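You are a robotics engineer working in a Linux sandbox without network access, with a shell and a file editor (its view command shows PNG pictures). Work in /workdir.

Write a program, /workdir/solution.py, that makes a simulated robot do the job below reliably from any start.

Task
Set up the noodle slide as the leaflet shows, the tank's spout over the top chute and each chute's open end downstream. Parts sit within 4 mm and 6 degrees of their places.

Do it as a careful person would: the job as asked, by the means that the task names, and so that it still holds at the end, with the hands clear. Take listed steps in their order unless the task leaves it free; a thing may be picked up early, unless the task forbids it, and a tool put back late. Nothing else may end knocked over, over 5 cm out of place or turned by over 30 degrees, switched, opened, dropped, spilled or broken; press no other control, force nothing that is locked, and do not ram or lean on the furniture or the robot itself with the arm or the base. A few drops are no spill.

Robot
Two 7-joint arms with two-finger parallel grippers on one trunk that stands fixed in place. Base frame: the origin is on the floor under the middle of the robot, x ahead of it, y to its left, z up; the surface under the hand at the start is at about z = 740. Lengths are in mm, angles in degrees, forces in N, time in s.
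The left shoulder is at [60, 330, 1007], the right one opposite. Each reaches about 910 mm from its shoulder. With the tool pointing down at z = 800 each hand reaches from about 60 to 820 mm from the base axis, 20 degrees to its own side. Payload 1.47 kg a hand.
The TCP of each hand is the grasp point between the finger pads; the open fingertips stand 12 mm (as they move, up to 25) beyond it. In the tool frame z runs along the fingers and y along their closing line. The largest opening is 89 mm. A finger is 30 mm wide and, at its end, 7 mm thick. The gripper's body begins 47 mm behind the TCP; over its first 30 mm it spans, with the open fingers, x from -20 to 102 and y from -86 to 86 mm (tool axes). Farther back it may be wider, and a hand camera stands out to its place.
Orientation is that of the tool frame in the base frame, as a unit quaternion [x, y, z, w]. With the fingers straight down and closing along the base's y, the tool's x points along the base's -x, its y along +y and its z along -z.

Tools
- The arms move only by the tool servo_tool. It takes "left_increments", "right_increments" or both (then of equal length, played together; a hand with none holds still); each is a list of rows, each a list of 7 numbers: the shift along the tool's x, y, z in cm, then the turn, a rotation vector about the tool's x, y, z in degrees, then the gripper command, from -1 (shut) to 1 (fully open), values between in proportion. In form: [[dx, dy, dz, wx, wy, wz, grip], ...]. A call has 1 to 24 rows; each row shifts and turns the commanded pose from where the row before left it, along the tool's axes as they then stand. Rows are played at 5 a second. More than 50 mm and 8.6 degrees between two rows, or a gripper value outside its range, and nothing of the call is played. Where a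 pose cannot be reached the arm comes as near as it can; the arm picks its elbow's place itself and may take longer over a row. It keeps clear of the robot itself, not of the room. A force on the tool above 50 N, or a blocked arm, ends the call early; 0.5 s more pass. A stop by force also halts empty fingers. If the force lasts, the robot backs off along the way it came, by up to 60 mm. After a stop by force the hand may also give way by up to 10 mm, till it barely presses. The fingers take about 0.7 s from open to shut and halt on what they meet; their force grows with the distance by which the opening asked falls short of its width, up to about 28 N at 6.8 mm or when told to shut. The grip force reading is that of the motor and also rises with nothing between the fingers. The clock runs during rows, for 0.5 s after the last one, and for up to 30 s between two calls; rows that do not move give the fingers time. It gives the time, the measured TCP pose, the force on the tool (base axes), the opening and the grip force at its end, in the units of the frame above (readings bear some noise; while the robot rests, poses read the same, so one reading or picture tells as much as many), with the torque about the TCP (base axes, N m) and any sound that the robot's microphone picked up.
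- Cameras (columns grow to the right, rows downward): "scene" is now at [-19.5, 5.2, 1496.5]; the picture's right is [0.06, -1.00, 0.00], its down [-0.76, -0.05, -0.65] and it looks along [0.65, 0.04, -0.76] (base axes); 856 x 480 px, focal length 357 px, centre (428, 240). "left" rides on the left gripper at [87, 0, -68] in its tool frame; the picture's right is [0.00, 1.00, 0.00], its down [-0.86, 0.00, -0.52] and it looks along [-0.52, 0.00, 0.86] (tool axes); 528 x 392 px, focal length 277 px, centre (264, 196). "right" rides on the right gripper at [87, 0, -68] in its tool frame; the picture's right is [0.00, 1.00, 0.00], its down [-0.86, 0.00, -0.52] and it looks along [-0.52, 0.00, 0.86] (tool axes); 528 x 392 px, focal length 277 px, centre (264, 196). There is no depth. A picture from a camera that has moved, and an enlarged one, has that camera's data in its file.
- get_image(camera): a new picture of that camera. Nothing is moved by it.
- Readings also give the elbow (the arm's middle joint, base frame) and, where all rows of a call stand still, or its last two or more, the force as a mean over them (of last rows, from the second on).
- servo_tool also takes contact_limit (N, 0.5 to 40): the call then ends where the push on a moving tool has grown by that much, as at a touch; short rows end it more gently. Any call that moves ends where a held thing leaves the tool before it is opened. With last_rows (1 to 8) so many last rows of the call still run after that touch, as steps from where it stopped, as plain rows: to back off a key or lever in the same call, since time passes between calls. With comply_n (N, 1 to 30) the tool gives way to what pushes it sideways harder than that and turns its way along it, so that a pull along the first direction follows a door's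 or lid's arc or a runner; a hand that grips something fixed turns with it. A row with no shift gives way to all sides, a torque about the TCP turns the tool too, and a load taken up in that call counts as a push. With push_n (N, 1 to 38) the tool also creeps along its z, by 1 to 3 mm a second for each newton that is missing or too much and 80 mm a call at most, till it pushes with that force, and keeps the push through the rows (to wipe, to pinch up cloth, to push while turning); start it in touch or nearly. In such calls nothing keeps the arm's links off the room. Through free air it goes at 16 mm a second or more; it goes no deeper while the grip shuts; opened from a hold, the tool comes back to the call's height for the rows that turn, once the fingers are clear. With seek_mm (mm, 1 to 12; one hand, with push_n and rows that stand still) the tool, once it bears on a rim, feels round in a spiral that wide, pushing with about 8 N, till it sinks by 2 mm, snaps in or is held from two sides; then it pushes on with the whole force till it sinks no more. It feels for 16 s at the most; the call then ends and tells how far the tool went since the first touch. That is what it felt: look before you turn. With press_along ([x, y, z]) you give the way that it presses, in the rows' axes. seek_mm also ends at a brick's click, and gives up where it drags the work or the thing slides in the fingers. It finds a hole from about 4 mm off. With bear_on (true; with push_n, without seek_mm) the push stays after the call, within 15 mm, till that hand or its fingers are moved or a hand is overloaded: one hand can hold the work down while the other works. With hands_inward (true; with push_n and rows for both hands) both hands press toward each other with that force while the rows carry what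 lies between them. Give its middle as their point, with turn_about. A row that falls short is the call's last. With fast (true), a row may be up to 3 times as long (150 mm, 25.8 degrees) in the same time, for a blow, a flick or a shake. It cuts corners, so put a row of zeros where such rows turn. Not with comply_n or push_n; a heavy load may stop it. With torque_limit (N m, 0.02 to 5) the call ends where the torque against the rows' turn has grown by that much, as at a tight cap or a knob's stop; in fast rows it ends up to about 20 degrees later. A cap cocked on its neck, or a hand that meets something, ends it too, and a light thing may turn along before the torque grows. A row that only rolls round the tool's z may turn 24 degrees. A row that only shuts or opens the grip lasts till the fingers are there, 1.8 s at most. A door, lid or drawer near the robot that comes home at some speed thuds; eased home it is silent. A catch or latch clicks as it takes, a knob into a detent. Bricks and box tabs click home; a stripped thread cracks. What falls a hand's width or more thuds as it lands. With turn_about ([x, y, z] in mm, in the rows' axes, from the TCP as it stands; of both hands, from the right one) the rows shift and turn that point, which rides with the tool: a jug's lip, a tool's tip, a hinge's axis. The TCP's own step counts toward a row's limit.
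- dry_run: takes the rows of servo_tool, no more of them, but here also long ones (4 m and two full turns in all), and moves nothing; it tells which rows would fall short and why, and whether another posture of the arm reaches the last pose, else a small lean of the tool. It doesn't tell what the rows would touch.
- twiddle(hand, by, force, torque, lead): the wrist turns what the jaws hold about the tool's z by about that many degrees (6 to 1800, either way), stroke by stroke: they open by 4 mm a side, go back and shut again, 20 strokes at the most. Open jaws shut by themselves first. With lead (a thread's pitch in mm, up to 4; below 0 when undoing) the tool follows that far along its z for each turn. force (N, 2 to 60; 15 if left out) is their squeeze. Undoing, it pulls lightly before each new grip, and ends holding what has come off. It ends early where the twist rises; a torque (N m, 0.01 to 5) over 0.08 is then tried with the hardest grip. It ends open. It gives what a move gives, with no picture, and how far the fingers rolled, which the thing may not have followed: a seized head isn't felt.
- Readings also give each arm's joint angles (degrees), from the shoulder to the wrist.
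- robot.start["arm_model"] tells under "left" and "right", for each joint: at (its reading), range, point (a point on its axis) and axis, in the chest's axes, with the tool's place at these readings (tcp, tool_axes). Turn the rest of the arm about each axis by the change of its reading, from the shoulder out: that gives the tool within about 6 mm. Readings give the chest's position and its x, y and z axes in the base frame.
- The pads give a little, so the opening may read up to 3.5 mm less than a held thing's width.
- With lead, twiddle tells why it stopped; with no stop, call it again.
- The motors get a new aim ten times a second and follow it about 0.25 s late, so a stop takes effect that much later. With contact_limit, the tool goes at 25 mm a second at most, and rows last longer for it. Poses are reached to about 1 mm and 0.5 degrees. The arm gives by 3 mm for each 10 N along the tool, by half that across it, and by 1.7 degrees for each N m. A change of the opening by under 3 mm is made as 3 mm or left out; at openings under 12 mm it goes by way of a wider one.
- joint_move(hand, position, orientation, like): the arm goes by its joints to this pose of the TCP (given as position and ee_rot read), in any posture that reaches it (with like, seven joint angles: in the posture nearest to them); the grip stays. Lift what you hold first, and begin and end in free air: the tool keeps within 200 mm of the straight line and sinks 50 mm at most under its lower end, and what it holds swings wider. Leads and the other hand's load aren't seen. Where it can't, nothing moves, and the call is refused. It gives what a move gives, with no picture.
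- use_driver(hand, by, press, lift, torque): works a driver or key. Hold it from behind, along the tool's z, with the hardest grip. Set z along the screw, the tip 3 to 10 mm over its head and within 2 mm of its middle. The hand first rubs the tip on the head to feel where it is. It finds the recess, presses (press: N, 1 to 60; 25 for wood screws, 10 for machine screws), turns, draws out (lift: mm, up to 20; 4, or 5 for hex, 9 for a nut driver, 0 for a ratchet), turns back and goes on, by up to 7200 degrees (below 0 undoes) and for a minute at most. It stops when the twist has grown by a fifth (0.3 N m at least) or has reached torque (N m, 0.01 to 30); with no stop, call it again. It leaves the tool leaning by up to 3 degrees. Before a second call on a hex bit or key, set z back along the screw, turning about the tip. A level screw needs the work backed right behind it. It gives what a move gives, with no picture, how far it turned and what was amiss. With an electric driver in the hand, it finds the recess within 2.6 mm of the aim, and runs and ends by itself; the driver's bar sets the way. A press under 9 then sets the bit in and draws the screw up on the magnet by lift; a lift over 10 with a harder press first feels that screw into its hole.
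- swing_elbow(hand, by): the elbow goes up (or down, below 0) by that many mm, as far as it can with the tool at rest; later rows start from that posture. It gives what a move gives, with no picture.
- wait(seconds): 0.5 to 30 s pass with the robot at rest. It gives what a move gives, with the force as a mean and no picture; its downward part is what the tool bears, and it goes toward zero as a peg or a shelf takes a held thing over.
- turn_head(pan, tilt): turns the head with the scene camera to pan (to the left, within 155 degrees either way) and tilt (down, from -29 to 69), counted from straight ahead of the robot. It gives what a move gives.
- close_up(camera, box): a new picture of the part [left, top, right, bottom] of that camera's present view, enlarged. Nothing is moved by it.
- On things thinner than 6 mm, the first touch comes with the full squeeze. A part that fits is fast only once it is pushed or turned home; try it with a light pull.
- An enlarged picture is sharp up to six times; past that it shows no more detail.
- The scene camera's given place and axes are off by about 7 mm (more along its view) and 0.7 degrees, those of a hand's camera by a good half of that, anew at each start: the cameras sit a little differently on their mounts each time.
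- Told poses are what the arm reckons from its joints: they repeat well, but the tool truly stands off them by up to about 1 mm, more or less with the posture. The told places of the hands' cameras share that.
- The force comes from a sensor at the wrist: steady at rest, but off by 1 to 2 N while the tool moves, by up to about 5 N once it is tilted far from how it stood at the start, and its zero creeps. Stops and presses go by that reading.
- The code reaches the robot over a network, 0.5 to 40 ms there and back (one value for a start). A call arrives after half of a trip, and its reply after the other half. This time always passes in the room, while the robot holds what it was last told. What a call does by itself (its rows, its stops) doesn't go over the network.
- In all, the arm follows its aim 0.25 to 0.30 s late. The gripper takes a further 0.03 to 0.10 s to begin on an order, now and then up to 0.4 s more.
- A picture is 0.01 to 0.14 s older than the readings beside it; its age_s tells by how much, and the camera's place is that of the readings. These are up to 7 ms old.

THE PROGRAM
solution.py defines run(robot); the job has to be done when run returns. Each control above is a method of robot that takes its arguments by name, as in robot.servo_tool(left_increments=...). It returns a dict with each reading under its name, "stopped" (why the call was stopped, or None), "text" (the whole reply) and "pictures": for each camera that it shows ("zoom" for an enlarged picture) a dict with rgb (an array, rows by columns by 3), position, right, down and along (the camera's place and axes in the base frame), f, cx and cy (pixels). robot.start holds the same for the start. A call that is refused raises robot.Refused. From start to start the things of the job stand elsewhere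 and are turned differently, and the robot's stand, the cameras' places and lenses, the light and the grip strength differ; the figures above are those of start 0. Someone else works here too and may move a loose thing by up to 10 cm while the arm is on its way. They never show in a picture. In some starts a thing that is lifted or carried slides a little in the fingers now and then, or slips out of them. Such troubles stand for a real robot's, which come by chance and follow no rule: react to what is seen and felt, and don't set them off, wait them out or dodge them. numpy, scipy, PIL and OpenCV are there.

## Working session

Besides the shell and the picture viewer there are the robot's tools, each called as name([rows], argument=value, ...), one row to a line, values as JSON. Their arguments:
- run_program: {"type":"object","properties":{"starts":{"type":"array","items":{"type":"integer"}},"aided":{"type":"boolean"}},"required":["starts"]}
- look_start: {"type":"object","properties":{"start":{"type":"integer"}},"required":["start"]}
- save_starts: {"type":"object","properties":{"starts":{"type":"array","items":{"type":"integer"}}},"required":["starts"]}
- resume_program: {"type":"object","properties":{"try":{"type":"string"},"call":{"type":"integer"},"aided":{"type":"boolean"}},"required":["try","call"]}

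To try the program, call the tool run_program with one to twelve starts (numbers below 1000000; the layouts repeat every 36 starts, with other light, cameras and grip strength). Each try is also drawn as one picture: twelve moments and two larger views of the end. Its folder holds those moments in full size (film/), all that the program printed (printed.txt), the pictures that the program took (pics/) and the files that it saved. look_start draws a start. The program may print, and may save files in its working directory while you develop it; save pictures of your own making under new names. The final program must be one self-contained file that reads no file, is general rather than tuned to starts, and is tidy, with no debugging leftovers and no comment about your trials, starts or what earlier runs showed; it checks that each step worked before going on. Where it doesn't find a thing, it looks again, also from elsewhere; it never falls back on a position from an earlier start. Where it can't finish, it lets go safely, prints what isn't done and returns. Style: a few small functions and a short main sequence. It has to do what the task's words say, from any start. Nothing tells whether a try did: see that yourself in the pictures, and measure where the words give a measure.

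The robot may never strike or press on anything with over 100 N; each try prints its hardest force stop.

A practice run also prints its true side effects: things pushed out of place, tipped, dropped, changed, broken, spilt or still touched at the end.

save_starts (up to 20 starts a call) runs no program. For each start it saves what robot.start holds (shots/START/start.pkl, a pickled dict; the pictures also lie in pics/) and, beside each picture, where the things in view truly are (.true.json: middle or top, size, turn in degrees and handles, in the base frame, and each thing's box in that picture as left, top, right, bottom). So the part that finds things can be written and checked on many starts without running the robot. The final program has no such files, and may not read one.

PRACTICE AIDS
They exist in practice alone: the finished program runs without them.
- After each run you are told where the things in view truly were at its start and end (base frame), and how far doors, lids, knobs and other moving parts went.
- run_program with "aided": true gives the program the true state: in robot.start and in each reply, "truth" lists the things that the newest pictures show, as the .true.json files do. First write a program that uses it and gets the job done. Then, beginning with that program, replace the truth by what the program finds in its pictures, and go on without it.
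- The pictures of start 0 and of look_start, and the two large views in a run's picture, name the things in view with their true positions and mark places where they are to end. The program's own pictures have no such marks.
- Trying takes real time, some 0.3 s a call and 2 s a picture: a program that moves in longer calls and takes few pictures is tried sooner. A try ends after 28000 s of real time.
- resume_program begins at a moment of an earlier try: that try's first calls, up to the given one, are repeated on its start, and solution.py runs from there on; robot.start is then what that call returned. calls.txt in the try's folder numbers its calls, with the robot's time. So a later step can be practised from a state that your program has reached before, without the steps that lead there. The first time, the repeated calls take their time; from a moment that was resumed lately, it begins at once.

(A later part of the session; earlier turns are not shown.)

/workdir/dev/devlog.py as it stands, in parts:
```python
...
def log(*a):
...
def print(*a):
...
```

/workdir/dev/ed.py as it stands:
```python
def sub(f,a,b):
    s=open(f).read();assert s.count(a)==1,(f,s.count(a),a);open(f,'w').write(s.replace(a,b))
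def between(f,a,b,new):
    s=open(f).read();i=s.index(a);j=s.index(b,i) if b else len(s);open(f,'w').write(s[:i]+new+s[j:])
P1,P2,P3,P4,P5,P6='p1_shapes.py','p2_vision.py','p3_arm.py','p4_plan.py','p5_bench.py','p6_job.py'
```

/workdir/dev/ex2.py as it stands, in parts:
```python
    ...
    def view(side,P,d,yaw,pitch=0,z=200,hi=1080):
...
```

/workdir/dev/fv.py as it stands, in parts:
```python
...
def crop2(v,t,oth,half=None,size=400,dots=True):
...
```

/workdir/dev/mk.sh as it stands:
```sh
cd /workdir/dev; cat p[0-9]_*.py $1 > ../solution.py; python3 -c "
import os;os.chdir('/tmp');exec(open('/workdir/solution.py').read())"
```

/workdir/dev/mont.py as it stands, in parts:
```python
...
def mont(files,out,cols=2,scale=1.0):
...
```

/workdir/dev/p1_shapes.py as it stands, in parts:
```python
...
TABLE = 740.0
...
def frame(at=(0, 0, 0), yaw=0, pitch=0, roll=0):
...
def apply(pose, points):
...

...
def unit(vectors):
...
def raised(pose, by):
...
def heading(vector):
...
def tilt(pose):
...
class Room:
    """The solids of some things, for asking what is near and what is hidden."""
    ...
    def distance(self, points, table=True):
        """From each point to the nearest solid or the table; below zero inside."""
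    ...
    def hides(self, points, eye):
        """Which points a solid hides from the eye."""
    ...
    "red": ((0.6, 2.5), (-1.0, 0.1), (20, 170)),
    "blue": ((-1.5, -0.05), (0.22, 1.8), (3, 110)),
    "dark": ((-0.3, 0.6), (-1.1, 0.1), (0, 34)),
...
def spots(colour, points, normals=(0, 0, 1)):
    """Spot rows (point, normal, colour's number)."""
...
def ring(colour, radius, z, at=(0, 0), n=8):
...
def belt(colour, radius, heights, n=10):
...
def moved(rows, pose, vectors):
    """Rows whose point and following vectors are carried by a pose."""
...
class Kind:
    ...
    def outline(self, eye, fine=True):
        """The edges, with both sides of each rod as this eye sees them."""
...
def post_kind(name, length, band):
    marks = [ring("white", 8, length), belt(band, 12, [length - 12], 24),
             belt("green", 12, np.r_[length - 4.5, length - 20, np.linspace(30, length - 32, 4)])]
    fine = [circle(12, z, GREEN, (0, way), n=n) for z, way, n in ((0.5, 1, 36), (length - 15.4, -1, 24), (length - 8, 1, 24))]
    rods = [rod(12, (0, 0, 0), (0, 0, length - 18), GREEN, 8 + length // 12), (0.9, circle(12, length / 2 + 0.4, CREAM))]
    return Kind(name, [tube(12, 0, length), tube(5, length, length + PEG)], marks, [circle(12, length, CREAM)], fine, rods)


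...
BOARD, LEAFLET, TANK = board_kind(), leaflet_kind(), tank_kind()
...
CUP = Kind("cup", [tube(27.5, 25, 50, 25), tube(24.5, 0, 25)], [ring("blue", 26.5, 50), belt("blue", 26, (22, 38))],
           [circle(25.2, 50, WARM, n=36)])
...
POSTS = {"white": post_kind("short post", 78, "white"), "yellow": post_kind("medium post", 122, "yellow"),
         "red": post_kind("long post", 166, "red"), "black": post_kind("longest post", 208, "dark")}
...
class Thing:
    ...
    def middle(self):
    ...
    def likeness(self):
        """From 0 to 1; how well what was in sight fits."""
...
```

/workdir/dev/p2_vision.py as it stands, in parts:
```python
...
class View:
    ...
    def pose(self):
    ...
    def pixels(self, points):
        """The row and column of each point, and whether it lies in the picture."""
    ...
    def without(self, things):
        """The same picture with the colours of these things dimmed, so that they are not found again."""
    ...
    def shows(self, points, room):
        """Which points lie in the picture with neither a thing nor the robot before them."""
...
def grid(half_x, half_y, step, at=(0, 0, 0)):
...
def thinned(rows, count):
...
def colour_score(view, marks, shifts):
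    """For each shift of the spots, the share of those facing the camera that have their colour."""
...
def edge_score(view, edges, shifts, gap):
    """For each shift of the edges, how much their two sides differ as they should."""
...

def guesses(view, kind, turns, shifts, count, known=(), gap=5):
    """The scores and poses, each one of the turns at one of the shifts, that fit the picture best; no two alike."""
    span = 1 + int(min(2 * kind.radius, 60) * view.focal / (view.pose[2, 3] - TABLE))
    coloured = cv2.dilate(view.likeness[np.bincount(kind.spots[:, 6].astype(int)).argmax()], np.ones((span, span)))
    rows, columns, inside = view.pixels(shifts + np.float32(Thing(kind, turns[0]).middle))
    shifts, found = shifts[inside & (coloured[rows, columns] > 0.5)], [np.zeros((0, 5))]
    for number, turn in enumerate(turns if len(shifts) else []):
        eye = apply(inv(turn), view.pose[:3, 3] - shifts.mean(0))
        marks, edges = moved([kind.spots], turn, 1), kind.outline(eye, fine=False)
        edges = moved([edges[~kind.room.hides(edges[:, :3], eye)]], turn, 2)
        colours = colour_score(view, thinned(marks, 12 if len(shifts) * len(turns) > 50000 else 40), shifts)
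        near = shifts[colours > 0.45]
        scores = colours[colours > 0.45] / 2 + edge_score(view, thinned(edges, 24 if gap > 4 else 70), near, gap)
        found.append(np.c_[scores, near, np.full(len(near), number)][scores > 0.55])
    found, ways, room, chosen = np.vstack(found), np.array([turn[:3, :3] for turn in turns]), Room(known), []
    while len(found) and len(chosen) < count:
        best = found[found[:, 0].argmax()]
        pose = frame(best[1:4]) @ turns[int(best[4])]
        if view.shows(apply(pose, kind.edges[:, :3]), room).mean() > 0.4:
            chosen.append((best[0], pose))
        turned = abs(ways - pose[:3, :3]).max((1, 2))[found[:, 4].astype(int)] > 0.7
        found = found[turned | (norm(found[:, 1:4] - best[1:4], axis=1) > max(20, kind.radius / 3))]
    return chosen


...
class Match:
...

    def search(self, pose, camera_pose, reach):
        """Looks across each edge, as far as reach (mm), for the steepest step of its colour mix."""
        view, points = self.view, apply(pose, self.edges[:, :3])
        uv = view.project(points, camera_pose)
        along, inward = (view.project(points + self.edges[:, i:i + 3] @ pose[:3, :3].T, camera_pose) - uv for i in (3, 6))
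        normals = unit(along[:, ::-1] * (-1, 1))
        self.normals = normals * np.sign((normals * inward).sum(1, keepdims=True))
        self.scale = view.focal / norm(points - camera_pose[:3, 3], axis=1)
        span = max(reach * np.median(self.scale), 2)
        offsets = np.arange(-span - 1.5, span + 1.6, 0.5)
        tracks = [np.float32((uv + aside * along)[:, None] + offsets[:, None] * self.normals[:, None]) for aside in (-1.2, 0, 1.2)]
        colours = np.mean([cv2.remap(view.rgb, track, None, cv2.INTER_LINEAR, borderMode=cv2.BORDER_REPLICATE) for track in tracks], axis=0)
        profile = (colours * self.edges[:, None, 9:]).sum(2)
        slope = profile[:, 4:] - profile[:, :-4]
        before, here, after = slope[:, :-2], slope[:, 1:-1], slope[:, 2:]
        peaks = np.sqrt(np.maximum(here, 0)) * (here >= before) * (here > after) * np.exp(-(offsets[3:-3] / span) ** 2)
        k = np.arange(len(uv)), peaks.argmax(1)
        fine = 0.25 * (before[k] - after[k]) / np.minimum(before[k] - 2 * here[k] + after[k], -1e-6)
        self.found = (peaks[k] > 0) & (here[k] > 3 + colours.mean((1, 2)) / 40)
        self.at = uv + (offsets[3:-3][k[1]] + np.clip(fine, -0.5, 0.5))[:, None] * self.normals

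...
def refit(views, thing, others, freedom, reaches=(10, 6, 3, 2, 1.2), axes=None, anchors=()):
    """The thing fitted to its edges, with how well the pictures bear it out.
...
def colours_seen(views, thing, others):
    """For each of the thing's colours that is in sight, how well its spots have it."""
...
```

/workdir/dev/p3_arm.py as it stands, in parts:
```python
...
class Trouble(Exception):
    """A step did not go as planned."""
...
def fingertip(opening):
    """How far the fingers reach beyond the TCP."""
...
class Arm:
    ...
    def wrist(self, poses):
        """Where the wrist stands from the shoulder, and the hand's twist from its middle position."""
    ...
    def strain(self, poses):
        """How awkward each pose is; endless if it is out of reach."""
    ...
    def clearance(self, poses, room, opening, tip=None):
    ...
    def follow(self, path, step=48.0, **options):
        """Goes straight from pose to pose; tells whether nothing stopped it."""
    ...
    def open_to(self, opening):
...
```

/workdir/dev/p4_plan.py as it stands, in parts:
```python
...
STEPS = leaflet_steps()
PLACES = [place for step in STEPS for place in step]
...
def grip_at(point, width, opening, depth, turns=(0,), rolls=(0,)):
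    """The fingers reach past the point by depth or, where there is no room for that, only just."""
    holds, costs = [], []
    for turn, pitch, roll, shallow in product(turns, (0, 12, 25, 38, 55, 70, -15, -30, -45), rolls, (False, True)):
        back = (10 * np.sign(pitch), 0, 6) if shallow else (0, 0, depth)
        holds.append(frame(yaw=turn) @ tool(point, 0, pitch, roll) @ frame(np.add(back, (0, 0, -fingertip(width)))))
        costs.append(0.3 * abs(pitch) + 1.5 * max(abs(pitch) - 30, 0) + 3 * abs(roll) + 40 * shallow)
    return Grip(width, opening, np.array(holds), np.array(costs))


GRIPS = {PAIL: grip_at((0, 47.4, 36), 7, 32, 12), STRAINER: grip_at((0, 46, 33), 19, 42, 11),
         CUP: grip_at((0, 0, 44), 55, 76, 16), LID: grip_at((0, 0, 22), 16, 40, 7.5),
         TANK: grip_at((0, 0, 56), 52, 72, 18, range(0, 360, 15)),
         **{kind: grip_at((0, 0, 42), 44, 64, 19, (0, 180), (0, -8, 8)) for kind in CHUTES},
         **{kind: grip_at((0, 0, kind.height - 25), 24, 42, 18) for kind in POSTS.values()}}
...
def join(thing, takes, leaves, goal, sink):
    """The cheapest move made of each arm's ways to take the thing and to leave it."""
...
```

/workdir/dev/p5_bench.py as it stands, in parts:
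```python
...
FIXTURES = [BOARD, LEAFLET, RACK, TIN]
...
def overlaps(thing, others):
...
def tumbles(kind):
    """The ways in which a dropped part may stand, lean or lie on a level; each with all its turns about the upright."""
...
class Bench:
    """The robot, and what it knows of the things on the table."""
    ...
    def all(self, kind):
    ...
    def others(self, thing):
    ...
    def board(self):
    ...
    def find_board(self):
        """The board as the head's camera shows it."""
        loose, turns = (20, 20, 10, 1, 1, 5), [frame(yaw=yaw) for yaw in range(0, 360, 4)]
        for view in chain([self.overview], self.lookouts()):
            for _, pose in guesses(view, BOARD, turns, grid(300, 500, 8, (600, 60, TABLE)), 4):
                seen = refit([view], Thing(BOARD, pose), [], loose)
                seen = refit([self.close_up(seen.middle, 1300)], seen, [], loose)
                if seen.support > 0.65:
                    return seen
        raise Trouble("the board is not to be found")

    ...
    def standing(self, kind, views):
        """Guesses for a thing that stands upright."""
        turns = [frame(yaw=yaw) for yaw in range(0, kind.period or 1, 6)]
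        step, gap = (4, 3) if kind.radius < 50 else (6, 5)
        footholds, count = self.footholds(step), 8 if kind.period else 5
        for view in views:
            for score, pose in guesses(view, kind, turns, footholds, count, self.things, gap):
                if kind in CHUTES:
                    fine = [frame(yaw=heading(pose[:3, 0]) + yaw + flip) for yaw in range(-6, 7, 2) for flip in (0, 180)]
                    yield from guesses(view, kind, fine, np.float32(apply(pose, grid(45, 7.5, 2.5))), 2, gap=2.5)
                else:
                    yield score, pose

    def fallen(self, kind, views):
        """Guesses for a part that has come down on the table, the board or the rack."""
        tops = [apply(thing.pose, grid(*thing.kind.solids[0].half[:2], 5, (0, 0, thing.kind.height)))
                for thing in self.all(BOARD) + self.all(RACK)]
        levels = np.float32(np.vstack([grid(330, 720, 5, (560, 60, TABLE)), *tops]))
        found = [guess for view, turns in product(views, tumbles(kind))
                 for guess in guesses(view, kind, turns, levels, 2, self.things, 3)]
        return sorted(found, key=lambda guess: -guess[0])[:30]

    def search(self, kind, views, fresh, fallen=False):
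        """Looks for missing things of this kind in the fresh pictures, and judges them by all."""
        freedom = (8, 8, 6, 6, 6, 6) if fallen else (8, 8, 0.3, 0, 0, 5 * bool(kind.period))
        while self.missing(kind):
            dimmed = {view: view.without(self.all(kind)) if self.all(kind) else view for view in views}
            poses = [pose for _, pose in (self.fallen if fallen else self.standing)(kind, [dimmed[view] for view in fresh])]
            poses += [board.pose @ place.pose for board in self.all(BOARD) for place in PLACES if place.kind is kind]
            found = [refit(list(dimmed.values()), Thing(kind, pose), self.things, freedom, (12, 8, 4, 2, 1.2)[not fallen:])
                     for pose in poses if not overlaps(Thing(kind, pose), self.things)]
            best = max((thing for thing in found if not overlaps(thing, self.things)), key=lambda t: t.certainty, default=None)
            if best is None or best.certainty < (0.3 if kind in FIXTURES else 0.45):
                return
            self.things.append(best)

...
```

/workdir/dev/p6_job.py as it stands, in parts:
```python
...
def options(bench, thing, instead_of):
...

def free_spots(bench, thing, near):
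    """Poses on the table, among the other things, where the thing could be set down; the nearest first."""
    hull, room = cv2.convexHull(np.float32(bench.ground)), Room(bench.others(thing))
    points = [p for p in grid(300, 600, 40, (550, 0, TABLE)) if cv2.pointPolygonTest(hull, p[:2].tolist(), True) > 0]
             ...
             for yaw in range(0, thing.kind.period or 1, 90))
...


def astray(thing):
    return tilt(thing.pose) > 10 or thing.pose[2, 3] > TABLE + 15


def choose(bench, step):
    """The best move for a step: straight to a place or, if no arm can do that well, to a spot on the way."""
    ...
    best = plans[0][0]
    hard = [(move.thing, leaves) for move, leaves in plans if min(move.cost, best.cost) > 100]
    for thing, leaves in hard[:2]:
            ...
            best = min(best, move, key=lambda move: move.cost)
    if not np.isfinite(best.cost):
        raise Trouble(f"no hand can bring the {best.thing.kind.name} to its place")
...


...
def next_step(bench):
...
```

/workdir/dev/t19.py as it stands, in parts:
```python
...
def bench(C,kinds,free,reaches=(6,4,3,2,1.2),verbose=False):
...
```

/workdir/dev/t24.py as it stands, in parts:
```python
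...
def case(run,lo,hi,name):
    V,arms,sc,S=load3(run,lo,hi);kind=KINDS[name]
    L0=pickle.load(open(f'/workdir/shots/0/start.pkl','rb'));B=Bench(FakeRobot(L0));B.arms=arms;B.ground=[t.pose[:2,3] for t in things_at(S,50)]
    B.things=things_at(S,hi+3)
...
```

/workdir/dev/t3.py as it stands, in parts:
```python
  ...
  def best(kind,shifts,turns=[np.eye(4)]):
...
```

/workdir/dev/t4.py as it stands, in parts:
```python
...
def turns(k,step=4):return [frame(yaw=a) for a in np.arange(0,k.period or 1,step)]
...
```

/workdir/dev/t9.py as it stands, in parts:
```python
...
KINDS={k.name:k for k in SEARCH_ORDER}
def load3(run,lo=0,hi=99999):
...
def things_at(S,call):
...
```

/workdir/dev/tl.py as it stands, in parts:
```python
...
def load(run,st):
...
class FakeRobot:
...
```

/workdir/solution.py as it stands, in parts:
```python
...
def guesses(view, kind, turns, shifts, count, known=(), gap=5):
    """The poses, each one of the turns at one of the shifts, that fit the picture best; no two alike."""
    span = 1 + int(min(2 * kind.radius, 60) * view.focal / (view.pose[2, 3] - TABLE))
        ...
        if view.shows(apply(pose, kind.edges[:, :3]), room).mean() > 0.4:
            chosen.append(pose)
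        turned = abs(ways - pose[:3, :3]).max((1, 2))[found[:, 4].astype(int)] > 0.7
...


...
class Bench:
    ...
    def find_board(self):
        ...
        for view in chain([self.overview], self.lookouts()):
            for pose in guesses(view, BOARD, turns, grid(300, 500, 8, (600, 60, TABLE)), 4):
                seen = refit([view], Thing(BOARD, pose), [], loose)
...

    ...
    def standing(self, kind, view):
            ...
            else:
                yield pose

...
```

View /workdir/pics/m.png

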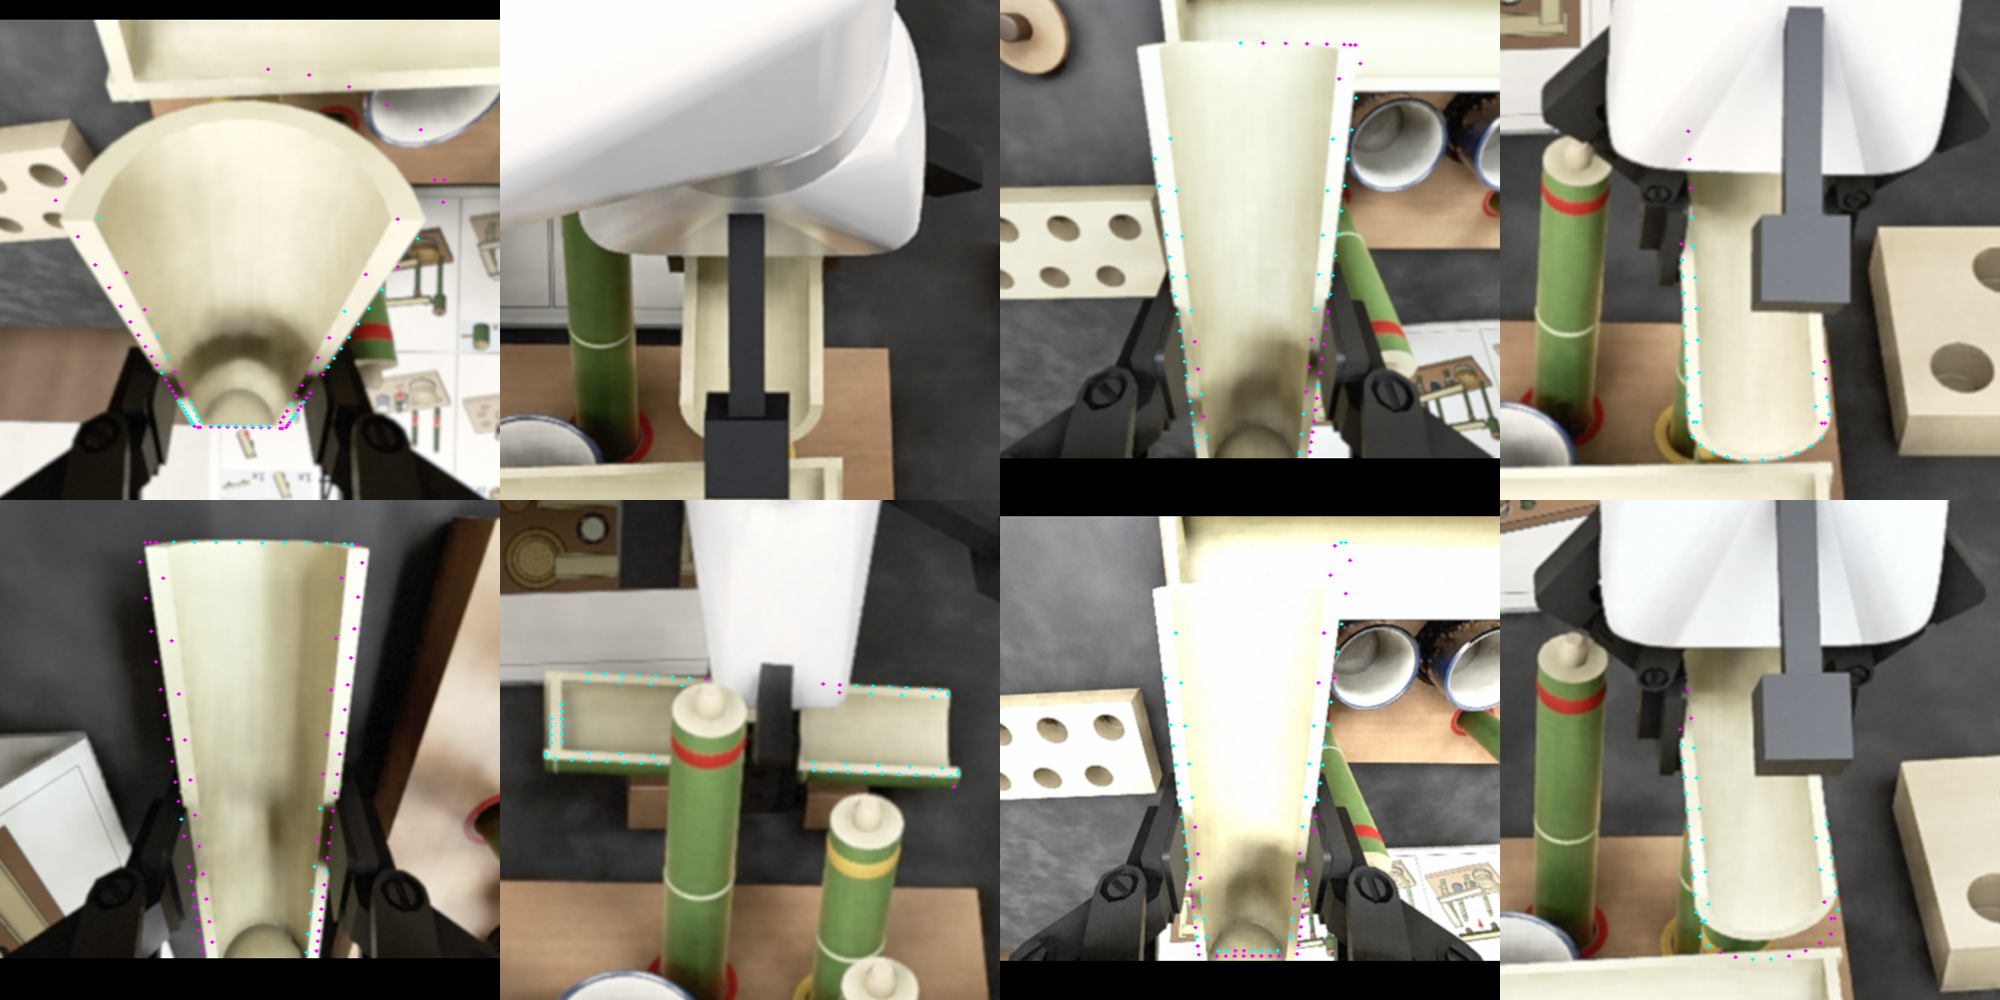

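```bash
cd /workdir/dev; cat > t25.py <<'EOF'
from t9 import *
from fv import crop2
ims=[]
for run,lo,hi,name,c in [('013_start9',159,204,'cup',(624,104,792))]:
    V,arms,sc,S=load3(run,lo,hi);kind=KINDS[name]
    B=Bench(FakeRobot(pickle.load(open(f'/workdir/shots/0/start.pkl','rb'))));B.things=[t for t in things_at(S,hi+3)]
    tw=[t for t in B.things if t.kind is kind];B.things.remove(tw[-1]) if len(tw)>1 else 0
    r=refit(V,Thing(kind,frame(np.subtract(c,(0,0,25)))),B.things,(8,8,6,6,6,6),(12,8,4,2,1.2))
    print('  best near',r.middle,tilt(r.pose),r.certainty,r.support,r.in_sight,np.round(r.colours,2),overlaps(r,B.things))
    for v in V:
        if v.pixels(r.middle[None])[2][0]:print(v.camera.name,colours_seen([v],r,B.things),colour_score(v,thinned(moved([kind.spots],r.pose@frame(),1)-np.r_[r.pose[:3,3],0,0,0,0],40),np.float32(r.pose[None,:3,3])))
    ims+=([crop2(v,r,B.things,size=300) for v in V if v.pixels(r.middle[None])[2][0]]+[np.zeros((300,300,3),np.uint8)]*6)[:6]
mont(ims,'/workdir/pics/m.png',6)
EOF
python3 t25.py
```

```text
  best near [624.1  104.77 790.43] 7.543701654026896 0.20177988860071921 0.8061224489795918 196 [0.18] False
left [np.float32(0.25)] [0.19]
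scene [np.float32(0.120609485)] [0.09]
scene [np.float32(0.19294369)] [0.14]
scene [np.float32(0.18888442)] [0.14]
left [np.float32(0.13472943)] [0.11]
left [np.float32(0.18181819)] [0.14]
right [np.float32(0.093175806)] [0.1]
```

View /workdir/pics/m.png

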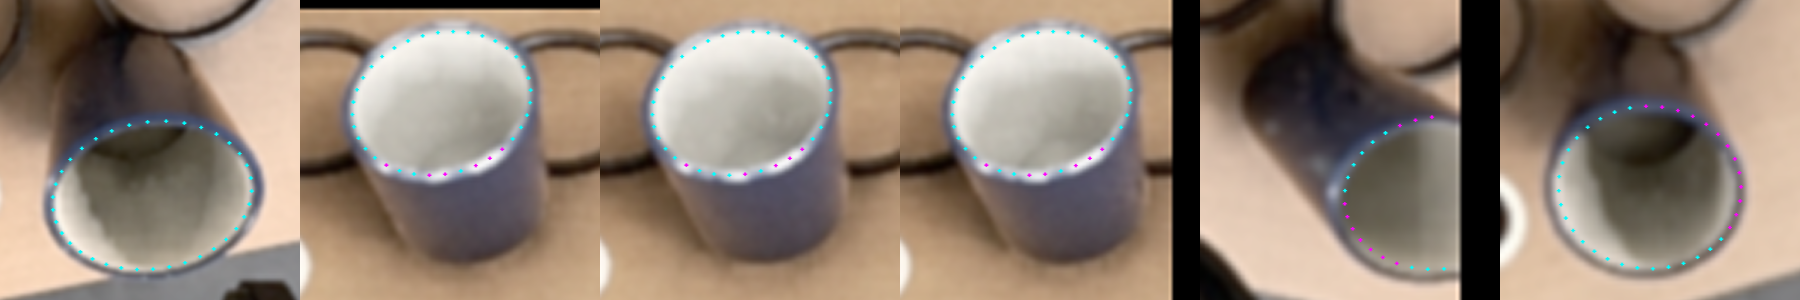

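```bash
cd /workdir/dev; cat > e.py <<'EOF'
from ed import *
sub(P1,'"blue": ((-1.5, -0.05),','"blue": ((-1.5, 0.22),')
sub(P1,'marks = [ring("white", 8, length), belt(band, 12, [length - 12], 24),','marks = [ring("white", 8, length), belt("white", 5, [length + 3], 6), belt(band, 12, [length - 12], 24),')
sub(P2,'The scores and poses, each','The poses, each')
sub(P2,'chosen.append((best[0], pose))','chosen.append(pose)')
sub(P5,'for _, pose in guesses(view, BOARD,','for pose in guesses(view, BOARD,')
sub(P5,'for score, pose in guesses(view, kind, turns, footholds','for pose in guesses(view, kind, turns, footholds')
sub(P5,'yield score, pose','yield pose')
between(P5,'        found = [guess for view','    def search(','''        views = [view.without([thing for thing in self.things if thing.kind in GRIPS]) for view in views]
        poses = [pose for view, turns in product(views, tumbles(kind))
                 for pose in guesses(view, kind, turns, levels, 2, self.things, 3)]

        def agreement(pose):
            marks = moved([kind.spots], frame(-pose[:3, 3]) @ pose, 1)
            return sum(colour_score(view, marks, pose[None, :3, 3])[0] for view in views)

        return sorted(poses, key=agreement)[-20:]

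''')
sub(P5,'poses = [pose for _, pose in (self.fallen if fallen else self.standing)(kind, [dimmed[view] for view in fresh])]','poses = list((self.fallen if fallen else self.standing)(kind, [dimmed[view] for view in fresh]))')
EOF
python3 e.py;  (python3 t24.py 013_start0 245 287 "medium post"; python3 t24.py 013_start0 790 826 "medium post"; python3 t24.py 013_start9 159 204 cup) > o1.txt 2>&1 & (python3 t24.py 013_start6 313 356 "medium post"; python3 t24.py 013_start6 510 550 "short post"; python3 t24.py 013_start6 510 550 "medium post") > o2.txt 2>&1; wait; cat o1.txt o2.txt | cut -c1-200
```

```text
Traceback (most recent call last):
  File "/workdir/dev/t24.py", line 24, in <module>
    a=sys.argv[1:];case(a[0],int(a[1]),int(a[2]),a[3])
                   ~~~~^^^^^^^^^^^^^^^^^^^^^^^^^^^^^^^
  File "/workdir/dev/t24.py", line 5, in case
    L0=pickle.load(open(f'/workdir/shots/0/start.pkl','rb'));B=Bench(FakeRobot(L0));B.arms=arms;B.ground=[t.pose[:2,3] for t in things_at(S,50)]
                                                                                                                                ~~~~~~~~~^^^^^^
  File "/workdir/dev/t9.py", line 8, in things_at
    s=[s for s in S if s[0]<=call][-1];return [Thing(KINDS[n],p) for n,p in s[1]]
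      ~~~~~~~~~~~~~~~~~~~~~~~~~~~~^^^^
IndexError: list index out of range
Traceback (most recent call last):
  File "/workdir/dev/t24.py", line 24, in <module>
    a=sys.argv[1:];case(a[0],int(a[1]),int(a[2]),a[3])
                   ~~~~^^^^^^^^^^^^^^^^^^^^^^^^^^^^^^^
  File "/workdir/dev/t24.py", line 5, in case
    L0=pickle.load(open(f'/workdir/shots/0/start.pkl','rb'));B=Bench(FakeRobot(L0));B.arms=arms;B.ground=[t.pose[:2,3] for t in things_at(S,50)]
                                                                                                                                ~~~~~~~~~^^^^^^
  File "/workdir/dev/t9.py", line 8, in things_at
    s=[s for s in S if s[0]<=call][-1];return [Thing(KINDS[n],p) for n,p in s[1]]
      ~~~~~~~~~~~~~~~~~~~~~~~~~~~~^^^^
IndexError: list index out of range
013_start9 cup 13 views; truth [((624.0, 104.0, 792.0), 8, 101.0), ((525.0, -256.0, 765.0), 0, 82.0)] missing 1
013_start6 medium post 13 views; truth [((609.0, -314.0, 812.0), 0, -86.0), ((545.0, -219.0, 769.0), 109, -97.0)] missing 1
  found [ 545. -220.  769.] tilt 108 cert 0.74 sup 0.74 [0.9 0.8 0.8] 3s 12s
  takes {'left': np.float64(inf), 'right': np.float64(inf)}
  choose medium post right 6 18 [   2.  550. -147.   -2.   -0.    0.]
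013_start6 short post 12 views; truth [((457.0, -71.0, 790.0), 0, -121.0), ((700.0, -75.0, 752.0), 90, 92.0)] missing 1
  found [699. -75. 752.] tilt 88 cert 0.67 sup 0.67 [0.9 0.8] 3s 14s
  takes {'left': np.float64(inf), 'right': np.float64(inf)}
  choose medium post right 28 18 [  25.  550. -130.  -25.   12.    0.]
013_start6 medium post 12 views; truth [((535.0, -210.0, 767.0), 106, -139.0), ((572.0, -96.0, 812.0), 0, -56.0)] missing 1
  found [ 534. -210.  768.] tilt 107 cert 0.75 sup 0.75 [0.9 0.9 0.9] 2s 10s
  takes {'left': np.float64(inf), 'right': np.float64(inf)}
   no hand can bring the short post to its place
```

```bash
cd /workdir/dev; sed -i 's/things_at(S,50)/things_at(S,S[0][0])/' t24.py; cat > t26.py <<'EOF'
from t24 import *
for args in [('013_start6',510,550,'short post'),('013_start6',313,356,'medium post')]:
    B,V=case(*args);t=B.things[-1];print('axis',t.pose[:3,2]);grip=GRIPS[t.kind]
    pickle.dump([(x.kind.name,x.pose) for x in B.things],open('/tmp/b_%s.pkl'%args[3][:3],'wb'))
    spins=np.array([frame(yaw=yaw) for yaw in range(0,360,15)])
    for arm in B.arms.values():
        for h,H in enumerate(grip.holds):
            P=t.pose@spins@H;i=P[:,2,2].argmin();p=P[i][None]
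            if p[0,2,2]>-.5:continue
            print(arm.side,h,'z %.2f'%p[0,2,2],'strain',arm.strain(p),arm.wrist(p)[1].round(),norm(arm.wrist(p)[0]).round(),'own',arm.clearance(p,Room([t]),grip.opening,fingertip(grip.width)),'oth',[(o.kind.name,arm.clearance(p,Room([o]),grip.opening,fingertip(grip.width)).round(1)[0].item()) for o in B.others(t) if arm.clearance(p,Room([o]),grip.opening,fingertip(grip.width))[0]<arm.clearance(p,Room([]),grip.opening,fingertip(grip.width))[0]-.1])
EOF
python3 t26.py
```

```text
013_start6 short post 12 views; truth [((457.0, -71.0, 790.0), 0, -121.0), ((700.0, -75.0, 752.0), 90, 92.0)] missing 1
  found [699. -75. 752.] tilt 88 cert 0.67 sup 0.67 [0.9 0.8] 3s 15s
  takes {'left': np.float64(inf), 'right': np.float64(inf)}
  choose medium post right 28 18 [  25.  550. -130.  -25.   12.    0.]
axis [1.   0.04 0.03]
left 6 z -0.64 strain [inf] [-36.] 878.0 own [-27.26] oth [('leaflet', -63.0)]
left 7 z -0.64 strain [inf] [-35.] 892.0 own [-27.21] oth [('leaflet', -54.8)]
left 8 z -0.83 strain [inf] [-31.] 813.0 own [-11.71] oth [('leaflet', -50.9)]
left 9 z -0.83 strain [inf] [-30.] 826.0 own [-7.13] oth [('leaflet', -46.5)]
left 10 z -0.95 strain [inf] [-30.] 753.0 own [-10.41] oth [('leaflet', -20.3)]
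left 11 z -0.95 strain [inf] [-29.] 764.0 own [-2.13] oth [('leaflet', -18.9)]
left 14 z -0.53 strain [inf] [140.] 906.0 own [-11.02] oth [('leaflet', -30.0)]
left 15 z -0.53 strain [inf] [140.] 920.0 own [-13.15] oth [('leaflet', -32.1)]
left 16 z -0.73 strain [inf] [147.] 852.0 own [-11.87] oth [('leaflet', -48.3)]
left 17 z -0.73 strain [inf] [147.] 866.0 own [-9.93] oth [('leaflet', -42.0)]
right 6 z -0.64 strain [inf] [25.] 847.0 own [-27.26] oth [('leaflet', -54.2)]
right 7 z -0.64 strain [inf] [24.] 862.0 own [-27.21] oth [('leaflet', -63.5)]
right 8 z -0.83 strain [inf] [21.] 780.0 own [-11.71] oth [('leaflet', -50.9)]
right 9 z -0.83 strain [inf] [20.] 795.0 own [-7.13] oth [('leaflet', -46.5)]
right 10 z -0.95 strain [inf] [20.] 716.0 own [-10.41] oth [('leaflet', -20.3)]
right 11 z -0.95 strain [inf] [20.] 729.0 own [-2.13] oth [('leaflet', -18.9)]
right 14 z -0.53 strain [inf] [-151.] 876.0 own [-11.02] oth [('leaflet', -38.6)]
right 15 z -0.53 strain [inf] [-152.] 891.0 own [-13.15] oth [('leaflet', -32.1)]
right 16 z -0.73 strain [inf] [-157.] 821.0 own [-11.87] oth [('leaflet', -48.3)]
right 17 z -0.73 strain [inf] [-158.] 836.0 own [-9.93] oth [('leaflet', -42.0)]
013_start6 medium post 13 views; truth [((609.0, -314.0, 812.0), 0, -86.0), ((545.0, -219.0, 769.0), 109, -97.0)] missing 1
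  found [ 545. -220.  769.] tilt 108 cert 0.74 sup 0.74 [0.9 0.8 0.8] 3s 13s
  takes {'left': np.float64(inf), 'right': np.float64(inf)}
  choose medium post right 6 18 [   2.  550. -147.   -2.   -0.    0.]
axis [-0.95 -0.09 -0.31]
left 8 z -0.60 strain [inf] [103.] 571.0 own [-29.92] oth []
left 9 z -0.60 strain [inf] [102.] 567.0 own [-30.66] oth []
left 10 z -0.79 strain [28.95] [108.] 582.0 own [-7.67] oth []
left 11 z -0.79 strain [29.2] [107.] 576.0 own [-4.36] oth []
right 8 z -0.60 strain [inf] [-163.] 263.0 own [-29.92] oth []
right 9 z -0.60 strain [inf] [-162.] 251.0 own [-30.66] oth []
right 10 z -0.79 strain [inf] [-170.] 261.0 own [-7.67] oth []
right 11 z -0.79 strain [inf] [-170.] 246.0 own [-4.36] oth []
```

```bash
cd /workdir/dev; cat > e.py <<'EOF'
from ed import *
sub(P4,'(0, 12, 25, 38, 55, 70, -15, -30, -45)','(0, 12, 25, 38, 55, 70, 90, 110, -15, -30, -45)')
sub(P4,'back = (10 * np.sign(pitch), 0, 6)','back = (10 * np.sign(pitch if pitch < 60 else pitch - 90), 0, 6)')
between(P6,'def free_spots(','def astray','''def free_spots(bench, thing, near, lean=np.eye(4)):
    """Poses on the table, among the other things, where the thing could be set down; the nearest first."""
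    hull, room = cv2.convexHull(np.float32(bench.ground)), Room(bench.others(thing))
    points = [p for p in grid(300, 600, 40, (550, 0, TABLE)) if cv2.pointPolygonTest(hull, p[:2].tolist(), True) > 0]
    poses = (frame(p, yaw) @ lean for p in sorted(points, key=lambda p: norm(p[:2] - near[:2]))
             for yaw in range(0, thing.kind.period or 1, 90))
    for pose in poses:
        plan = apply(pose, thinned(thing.kind.skin, 150)) * (1, 1, 0)
        if min(room.distance(plan + (0, 0, TABLE + z), table=False).min() for z in (10, 60)) > 30:
            yield pose


def detours(bench, thing, takes, leaves):
    """Moves to spots on the table from where the thing can go on; a fallen post may first be laid down handily."""
    for pose in islice(free_spots(bench, thing, (400, 0)), 0, 48, 3):
        between = options(bench, Thing(thing.kind, pose), thing)
        move = join(thing, takes, between, pose, 0)
        move.cost += join(thing, between, leaves, pose, 0).cost + 30
        yield move
    if thing.kind in POSTS.values() and tilt(thing.pose) > 30:
        for pose in islice(free_spots(bench, thing, (400, 0), frame((-thing.kind.height / 2, 0, 12), pitch=90)), 0, 24, 3):
            move = join(thing, takes, options(bench, Thing(thing.kind, pose), thing), pose, 0)
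            move.cost += 300
            yield move


''')
between(P6,'    hard = [','    if not np.isfinite(best.cost):','''    for thing, leaves in [(move.thing, leaves) for move, leaves in plans if min(move.cost, best.cost) > 100][:2]:
        best = min([best, *detours(bench, thing, takes[thing], leaves)], key=lambda move: move.cost)
''')
EOF
python3 e.py; cat > t27.py <<'EOF'
"planner on random lying posts"
from t9 import *
rng=np.random.default_rng(1)
for st in range(0,8):
    S=pickle.load(open(f'/workdir/shots/{st}/start.pkl','rb'));out=[]
    for rep in range(3):
        B=Bench(FakeRobot(S));B.things=[Thing(KINDS[n],p) for n,p in pickle.load(open(f'things{st}.pkl','rb'))];B.ground=[t.pose[:2,3] for t in B.things]
        posts=[t for t in B.things if t.kind in POSTS.values()];t=posts[rng.integers(7)];used=[t];last=None
        for pl in PLACES[:11]:
            c=[x for x in B.all(pl.kind) if x not in used]
            if c:c[0].pose=B.board.pose@pl.pose;used.append(c[0])
        p0=t.pose[:3,3]*(1,1,0)
        while 1:
            t.pose=frame(p0+(*rng.normal(0,70,2),752),rng.uniform(0,360))@frame(pitch=90)@frame((0,0,-t.kind.height/2))
            if Room(B.others(t)).distance(apply(t.pose,t.kind.skin),False).min()>1:break
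        s='%s(%d,%d) y%d:'%(t.kind.name[:7],*t.middle[:2],heading(t.pose[:3,2]))
        for i in range(4):
            if not next_step(B) is STEPS[3]:s+=' OK';break
            try:m=choose(B,STEPS[3])
            except Trouble as e:s+=' FAIL';break
            s+=' %s%d/%d'%(m.arm.side[0],m.cost,tilt(m.goal));t.pose=m.goal
        out.append(s)
    print(st,' | '.join(out),flush=True)
EOF
python3 t27.py > o1.txt 2>&1 & (python3 t24.py 013_start0 790 826 "medium post";python3 t24.py 013_start0 245 287 "medium post"; python3 t25.py) 2>&1 | cut -c1-200; wait; cat o1.txt
```

```text
013_start0 medium post 15 views; truth [((551.0, -160.0, 806.0), 0, -107.0), ((652.0, -44.0, 835.0), 0, -69.0), ((650.0, -44.0, 842.0), 1, -69.0), ((551.0, -160.0, 838.0), 0, -107.0), ((652.0, -44.0, 
013_start0 medium post 13 views; truth [((653.0, -277.0, 834.0), 0, -110.0), ((635.0, -306.0, 812.0), 0, -95.0)] missing 1
  best near [624.1  104.77 790.43] 7.543701654026896 0.39887080630477595 0.8061224489795918 196 [0.35] False
left [np.float32(0.33957455)] [0.25]
scene [np.float32(0.33028445)] [0.31]
scene [np.float32(0.40530384)] [0.35]
scene [np.float32(0.37922886)] [0.33]
left [np.float32(0.4813942)] [0.41]
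left [np.float32(0.18831487)] [0.15]
right [np.float32(0.15495616)] [0.19]
0 medium (502,-319) y99: r157/0 OK | medium (519,-295) y-129: r166/0 OK | short p(702,-144) y-57: FAIL
1 short p(814,-300) y-88: FAIL | longest(737,-462) y-148: r158/0 OK | long po(808,-397) y131: r158/0 OK
2 long po(926,-340) y73: FAIL | medium (680,-464) y-179: FAIL | medium (622,-339) y106: r155/0 OK
3 longest(544,-271) y-110: r150/0 OK | medium (523,-195) y102: r150/0 OK | medium (564,-258) y75: r196/0 OK
4 medium (651,-385) y45: r177/0 l2/0 OK | short p(763,-181) y-49: r533/90 r188/0 l22/0 OK | long po(762,-162) y-141: FAIL
5 short p(614,-381) y-113: r153/0 OK | long po(739,-163) y99: FAIL | long po(796,-332) y-172: FAIL
6 long po(741,-235) y127: FAIL | medium (494,-401) y-60: r150/0 OK | short p(870,-336) y36: FAIL
7 long po(707,-191) y107: FAIL | longest(612,-400) y-127: r148/0 OK | short p(516,-485) y78: r194/0 r20/0 OK
```

```bash
cd /workdir/dev; cat > t25.py <<'EOF'
from t9 import *
def show(V,r,oth):
    marks=moved([r.kind.spots],r.pose,1);room=Room([r,*oth])
    for v in V:
        rows,cols,_=v.pixels(marks[:,:3]);ok=v.shows(marks[:,:3],room)&((marks[:,3:6]*unit(v.pose[:3,3]-marks[:,:3])).sum(1)>.25)
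        for nm,m in (('rim',ok&(np.arange(len(ok))<8)),('belt',ok&(np.arange(len(ok))>=8))):
            if m.sum()>2:
                c=v.rgb[rows[m],cols[m]]+4;f=np.c_[np.log(c[:,0]/c[:,1]),np.log(c[:,2]/c[:,1]),c.mean(1)]
                print('  ',v.camera.name,nm,m.sum(),np.percentile(f,[20,50,80],axis=0).T.round(2).tolist())
V,arms,sc,S=load3('013_start9',159,204);oth=[t for t in things_at(S,207) if t.kind is not CUP]
r=refit(V,Thing(CUP,frame((624,104,767))),oth,(8,8,6,6,6,6),(12,8,4,2,1.2));show(V[:5],r,oth)
for run in ('012_start2','012_start7','012_start10'):
    L=pickle.load(open(f'/workdir/runs/{run}/log.pkl','rb'));n=len(L);del L
    V,arms,sc,S=load3(run,n-25,n);T=things_at(S,n);print(run)
    for c in [t for t in T if t.kind is CUP]:show(V[1:2],c,[t for t in T if t is not c])
EOF
python3 t25.py
```

```text
   left rim 8 [[-0.11, 0.01, 0.04], [0.0, 0.07, 0.34], [67.22, 105.61, 119.73]]
   left belt 4 [[0.25, 0.29, 0.31], [-0.26, -0.15, 0.04], [20.16, 36.71, 57.55]]
   scene rim 8 [[-0.03, -0.01, 0.01], [0.04, 0.07, 0.14], [89.62, 127.99, 188.36]]
   scene belt 4 [[0.12, 0.17, 0.2], [-0.02, 0.09, 0.2], [53.77, 58.36, 64.5]]
012_start2
012_start7
   scene rim 4 [[-0.22, -0.17, -0.13], [0.26, 0.33, 0.4], [32.09, 42.67, 59.31]]
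   scene rim 5 [[-0.15, -0.06, -0.05], [0.12, 0.15, 0.36], [19.01, 44.77, 66.1]]
   scene belt 4 [[0.04, 0.12, 0.22], [0.11, 0.22, 0.31], [14.0, 20.08, 25.67]]
012_start10
```

```bash
cd /workdir/dev; sed -i 's/"blue": ((-1.5, 0.22), (0.22, 1.8)/"blue": ((-1.5, 0.22), (0.17, 1.8)/' p1_shapes.py; cat > t25.py <<'EOF'
from t9 import *
for run,lo,hi,name,c in [('013_start0',245,287,'medium post',(653,-277,834)),('013_start0',790,826,'medium post',(577,-264,768)),('013_start9',159,204,'cup',(624,104,792))]:
    V,arms,sc,S=load3(run,lo,hi);kind=KINDS[name]
    B=Bench(FakeRobot(pickle.load(open(f'/workdir/shots/0/start.pkl','rb'))));B.things=[t for t in things_at(S,hi+3)]
    tw=[t for t in B.things if t.kind is kind];B.things.remove(tw[-1]) if len(tw)>1 else 0
    D=[v.without(B.all(kind)) for v in V]
    G=B.fallen(kind,D);print(run,name,[int(norm(Thing(kind,p).middle-c)) for p in G])
    for p in sorted(G,key=lambda p:norm(Thing(kind,p).middle-c))[:3]:
        r=refit(D,Thing(kind,p),B.things,(8,8,6,6,6,6),(12,8,4,2,1.2))
        print('   ',r.middle,tilt(r.pose),r.certainty,r.support,r.in_sight,np.round(r.colours,2),overlaps(r,B.things))
EOF
python3 t25.py
```

```text
013_start0 medium post [53, 53, 53, 51, 60, 60, 56, 52, 52, 47, 55, 64, 64, 76, 81, 81, 81, 55, 69, 70]
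    [ 669.72 -298.83  795.03] 104.16228288354831 0.015467517736346222 0.14263565891472868 645 [0.88 0.24 0.22] False
    [ 664.87 -294.21  786.83] 96.01284536997909 0.005565101905101603 0.14560439560439561 728 [0.9  0.11 0.17] False
    [ 676.43 -288.28  783.08] 94.27421561065124 0.028320400103498334 0.1664145234493192 661 [0.81 0.21 0.39] False
013_start0 medium post [20, 25, 12, 12, 13, 13, 7, 7, 7, 13, 13, 13, 2, 2, 2, 2, 2, 8, 8, 8]
    [ 574.83 -264.04  768.45] 107.05877039623066 0.3910845943859645 0.7229437229437229 1155 [0.38 0.9  0.89] False
    [ 574.83 -264.04  768.45] 107.05877039623066 0.3910845943859645 0.7229437229437229 1155 [0.38 0.9  0.89] False
    [ 574.83 -264.04  768.45] 107.05877039623066 0.3910845943859645 0.7229437229437229 1155 [0.38 0.9  0.89] False
013_start9 cup [8, 51, 31, 31, 723, 722, 32, 4, 14, 719, 720, 4, 4, 750, 6, 754, 759, 751, 10, 10]
    [624.11 104.76 790.49] 7.62785646140047 0.5007226763658188 0.8190954773869347 199 [0.43] False
    [624.17 104.76 790.3 ] 7.732207960818126 0.49936516989361157 0.8434343434343434 198 [0.41] False
    [624.17 104.76 790.3 ] 7.732207960818126 0.49936516989361157 0.8434343434343434 198 [0.41] False
```

```bash
cd /workdir/dev; cat > e.py <<'EOF'
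from ed import *
between(P2,'def guesses(','    found, ways, room','''def rough_scores(view, kind, turn, shifts, gap, spot_count=40):
    """For each shift of the turned thing, how well its colours and, if those fit, its edges do."""
    eye = apply(inv(turn), view.pose[:3, 3] - shifts.mean(0))
    edges = kind.outline(eye, fine=False)
    edges = thinned(moved([edges[~kind.room.hides(edges[:, :3], eye)]], turn, 2), 24 if gap > 4 else 70)
    scores = colour_score(view, thinned(moved([kind.spots], turn, 1), spot_count), shifts) / 2
    scores[scores > 0.22] += edge_score(view, edges, shifts[scores > 0.22], gap)
    return scores


def guesses(view, kind, turns, shifts, count, known=(), gap=5):
    """The poses, each one of the turns at one of the shifts, that fit the picture best; no two alike."""
    span = 1 + int(min(2 * kind.radius, 60) * view.focal / (view.pose[2, 3] - TABLE))
    coloured = cv2.dilate(view.likeness[np.bincount(kind.spots[:, 6].astype(int)).argmax()], np.ones((span, span)))
    rows, columns, inside = view.pixels(shifts + np.float32(Thing(kind, turns[0]).middle))
    shifts, found = shifts[inside & (coloured[rows, columns] > 0.5)], [np.zeros((0, 5))]
    for number, turn in enumerate(turns if len(shifts) else []):
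        scores = rough_scores(view, kind, turn, shifts, gap, 12 if len(shifts) * len(turns) > 50000 else 40)
        found.append(np.c_[scores, shifts, np.full(len(shifts), number)][scores > 0.55])
''')
between(P5,'\n        def agreement(pose):','    def search(','''        return sorted(poses, key=lambda pose: sum(rough_scores(view, kind, frame(-pose[:3, 3]) @ pose, pose[None, :3, 3], 3)[0]
                                                  for view in views))[-20:]

''')
sub(P5,'(0.3 if kind in FIXTURES else 0.45)','(0.33 if fallen or kind in FIXTURES else 0.45)')
EOF
python3 e.py; time python3 t25.py
```

```text
013_start0 medium post [55, 59, 59, 47, 54, 43, 81, 81, 81, 53, 60, 60, 51, 70, 69, 40, 40, 40, 53, 53]
    [ 634.39 -271.35  802.1 ] 75.87783985402952 0.014703349178827903 0.24154589371980675 828 [0.53 0.1  0.39] False
    [ 634.39 -271.35  802.1 ] 75.87783985402952 0.014703349178827903 0.24154589371980675 828 [0.53 0.1  0.39] False
    [ 634.39 -271.35  802.1 ] 75.87783985402952 0.014703349178827903 0.24154589371980675 828 [0.53 0.1  0.39] False
013_start0 medium post [13, 13, 13, 21, 21, 21, 18, 18, 18, 7, 7, 7, 8, 8, 8, 2, 2, 2, 2, 2]
    [ 574.83 -264.04  768.45] 107.05877039623066 0.3910845943859645 0.7229437229437229 1155 [0.38 0.9  0.89] False
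    [ 574.83 -264.04  768.45] 107.05877039623066 0.3910845943859645 0.7229437229437229 1155 [0.38 0.9  0.89] False
    [ 574.83 -264.04  768.45] 107.05877039623066 0.3910845943859645 0.7229437229437229 1155 [0.38 0.9  0.89] False
013_start9 cup [722, 723, 8, 759, 754, 719, 751, 6, 31, 31, 31, 34, 4, 4, 32, 32, 10, 31, 31, 31]
    [624.17 104.76 790.3 ] 7.732207960818126 0.49936516989361157 0.8434343434343434 198 [0.41] False
    [624.17 104.76 790.3 ] 7.732207960818126 0.49936516989361157 0.8434343434343434 198 [0.41] False
    [624.19 104.69 790.4 ] 7.953166174531558 0.5223718105218349 0.841025641025641 195 [0.43] False
real	0m30.530s
user	0m30.035s
sys	0m0.623s
```

```bash
cd /workdir/dev; cat > e.py <<'EOF'
from ed import *
between(P5,'        views = [view.without([thing for','    def search(','''        poses = [pose for view, turns in product(views, tumbles(kind))
                 for pose in guesses(view, kind, turns, levels, 3, self.things, 3)]

        def agreement(pose):
            return sum(rough_scores(view, kind, frame(-pose[:3, 3]) @ pose, pose[None, :3, 3], 3)[0] for view in views)

        poses = {pose.round(1).tobytes(): pose for pose in poses if not overlaps(Thing(kind, pose), self.things)}
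        return sorted(poses.values(), key=agreement)[-20:]

''')
EOF
python3 e.py; sed -i "s/('013_start9',159,204,'cup',(624,104,792))\]/('013_start6',510,550,'short post',(700,-75,752)),('013_start6',313,356,'medium post',(545,-219,769))]/; s/\[:3\]:$/[:1]:/" t25.py; time python3 t25.py
```

```text
013_start0 medium post [107, 37, 45, 35, 53, 40, 286, 64, 273, 295, 32, 15, 75, 59, 44, 258, 36, 277, 52, 2]
    [ 652.28 -278.68  834.57] 0.5938151789746131 0.6056853748601058 0.6149425287356322 696 [0.81 0.8  0.69] False
013_start0 medium post [40, 13, 17, 46, 239, 8, 17, 34, 7, 20, 20, 11, 16, 13, 222, 21, 18, 7, 8, 2]
    [ 574.83 -264.04  768.45] 107.05877039623066 0.3910845943859645 0.7229437229437229 1155 [0.38 0.9  0.89] False
013_start6 short post [228, 167, 175, 10, 178, 195, 184, 182, 184, 220, 177, 199, 4, 202, 175, 5, 6, 15, 217, 217]
    [698.84 -74.61 752.28] 88.19040334006752 0.6554132712456344 0.6554132712456344 859 [0.86 0.84] False
013_start6 medium post [27, 18, 10, 22, 6, 11, 26, 23, 16, 9, 26, 22, 9, 9, 25, 11, 11, 5, 10, 1]
    [ 544.92 -219.6   769.09] 108.29766531852233 0.7329317269076305 0.7329317269076305 996 [0.94 0.85 0.9 ] False
real	1m41.251s
user	1m38.060s
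sys	0m3.035s
```

```bash
cd /workdir/dev; cat > drophook.py <<'EOF'

# ---- development: makes things fall from the hand while they are lifted
_carry = carry
DONE = set()
def carry(bench, arm, goal, height):
    global RNG
    if 'RNG' not in globals(): RNG = np.random.default_rng(int(abs(bench.board.pose[0, 3]) * 1000) % 99991)
    name = arm.load.kind.name
    if name not in DONE and RNG.random() < DROP_P.get(name.split()[-1], 0):
        DONE.add(name); log('DROP', name)
        arm.follow([raised(arm.pose, RNG.uniform(5, 100))])
        kick = frame(apply(frame(yaw=RNG.uniform(0, 360)), (RNG.uniform(5, 40), 0, 20)))
        arm.grip = 1.0
        arm.follow([kick @ arm.pose], step=25); arm.follow([arm.pose] * 3); arm.open_to(0)
        raise Trouble('dropped ' + name)
    DONE.add(name)
    return _carry(bench, arm, goal, height)
DROP_P = {'post': .45, 'cup': .3, 'tank': .5, 'lid': .5, 'chute': .25, 'pail': .2, 'strainer': .2}
EOF
sh mk.sh "devlog.py drophook.py"
```

```text
(no output)
```

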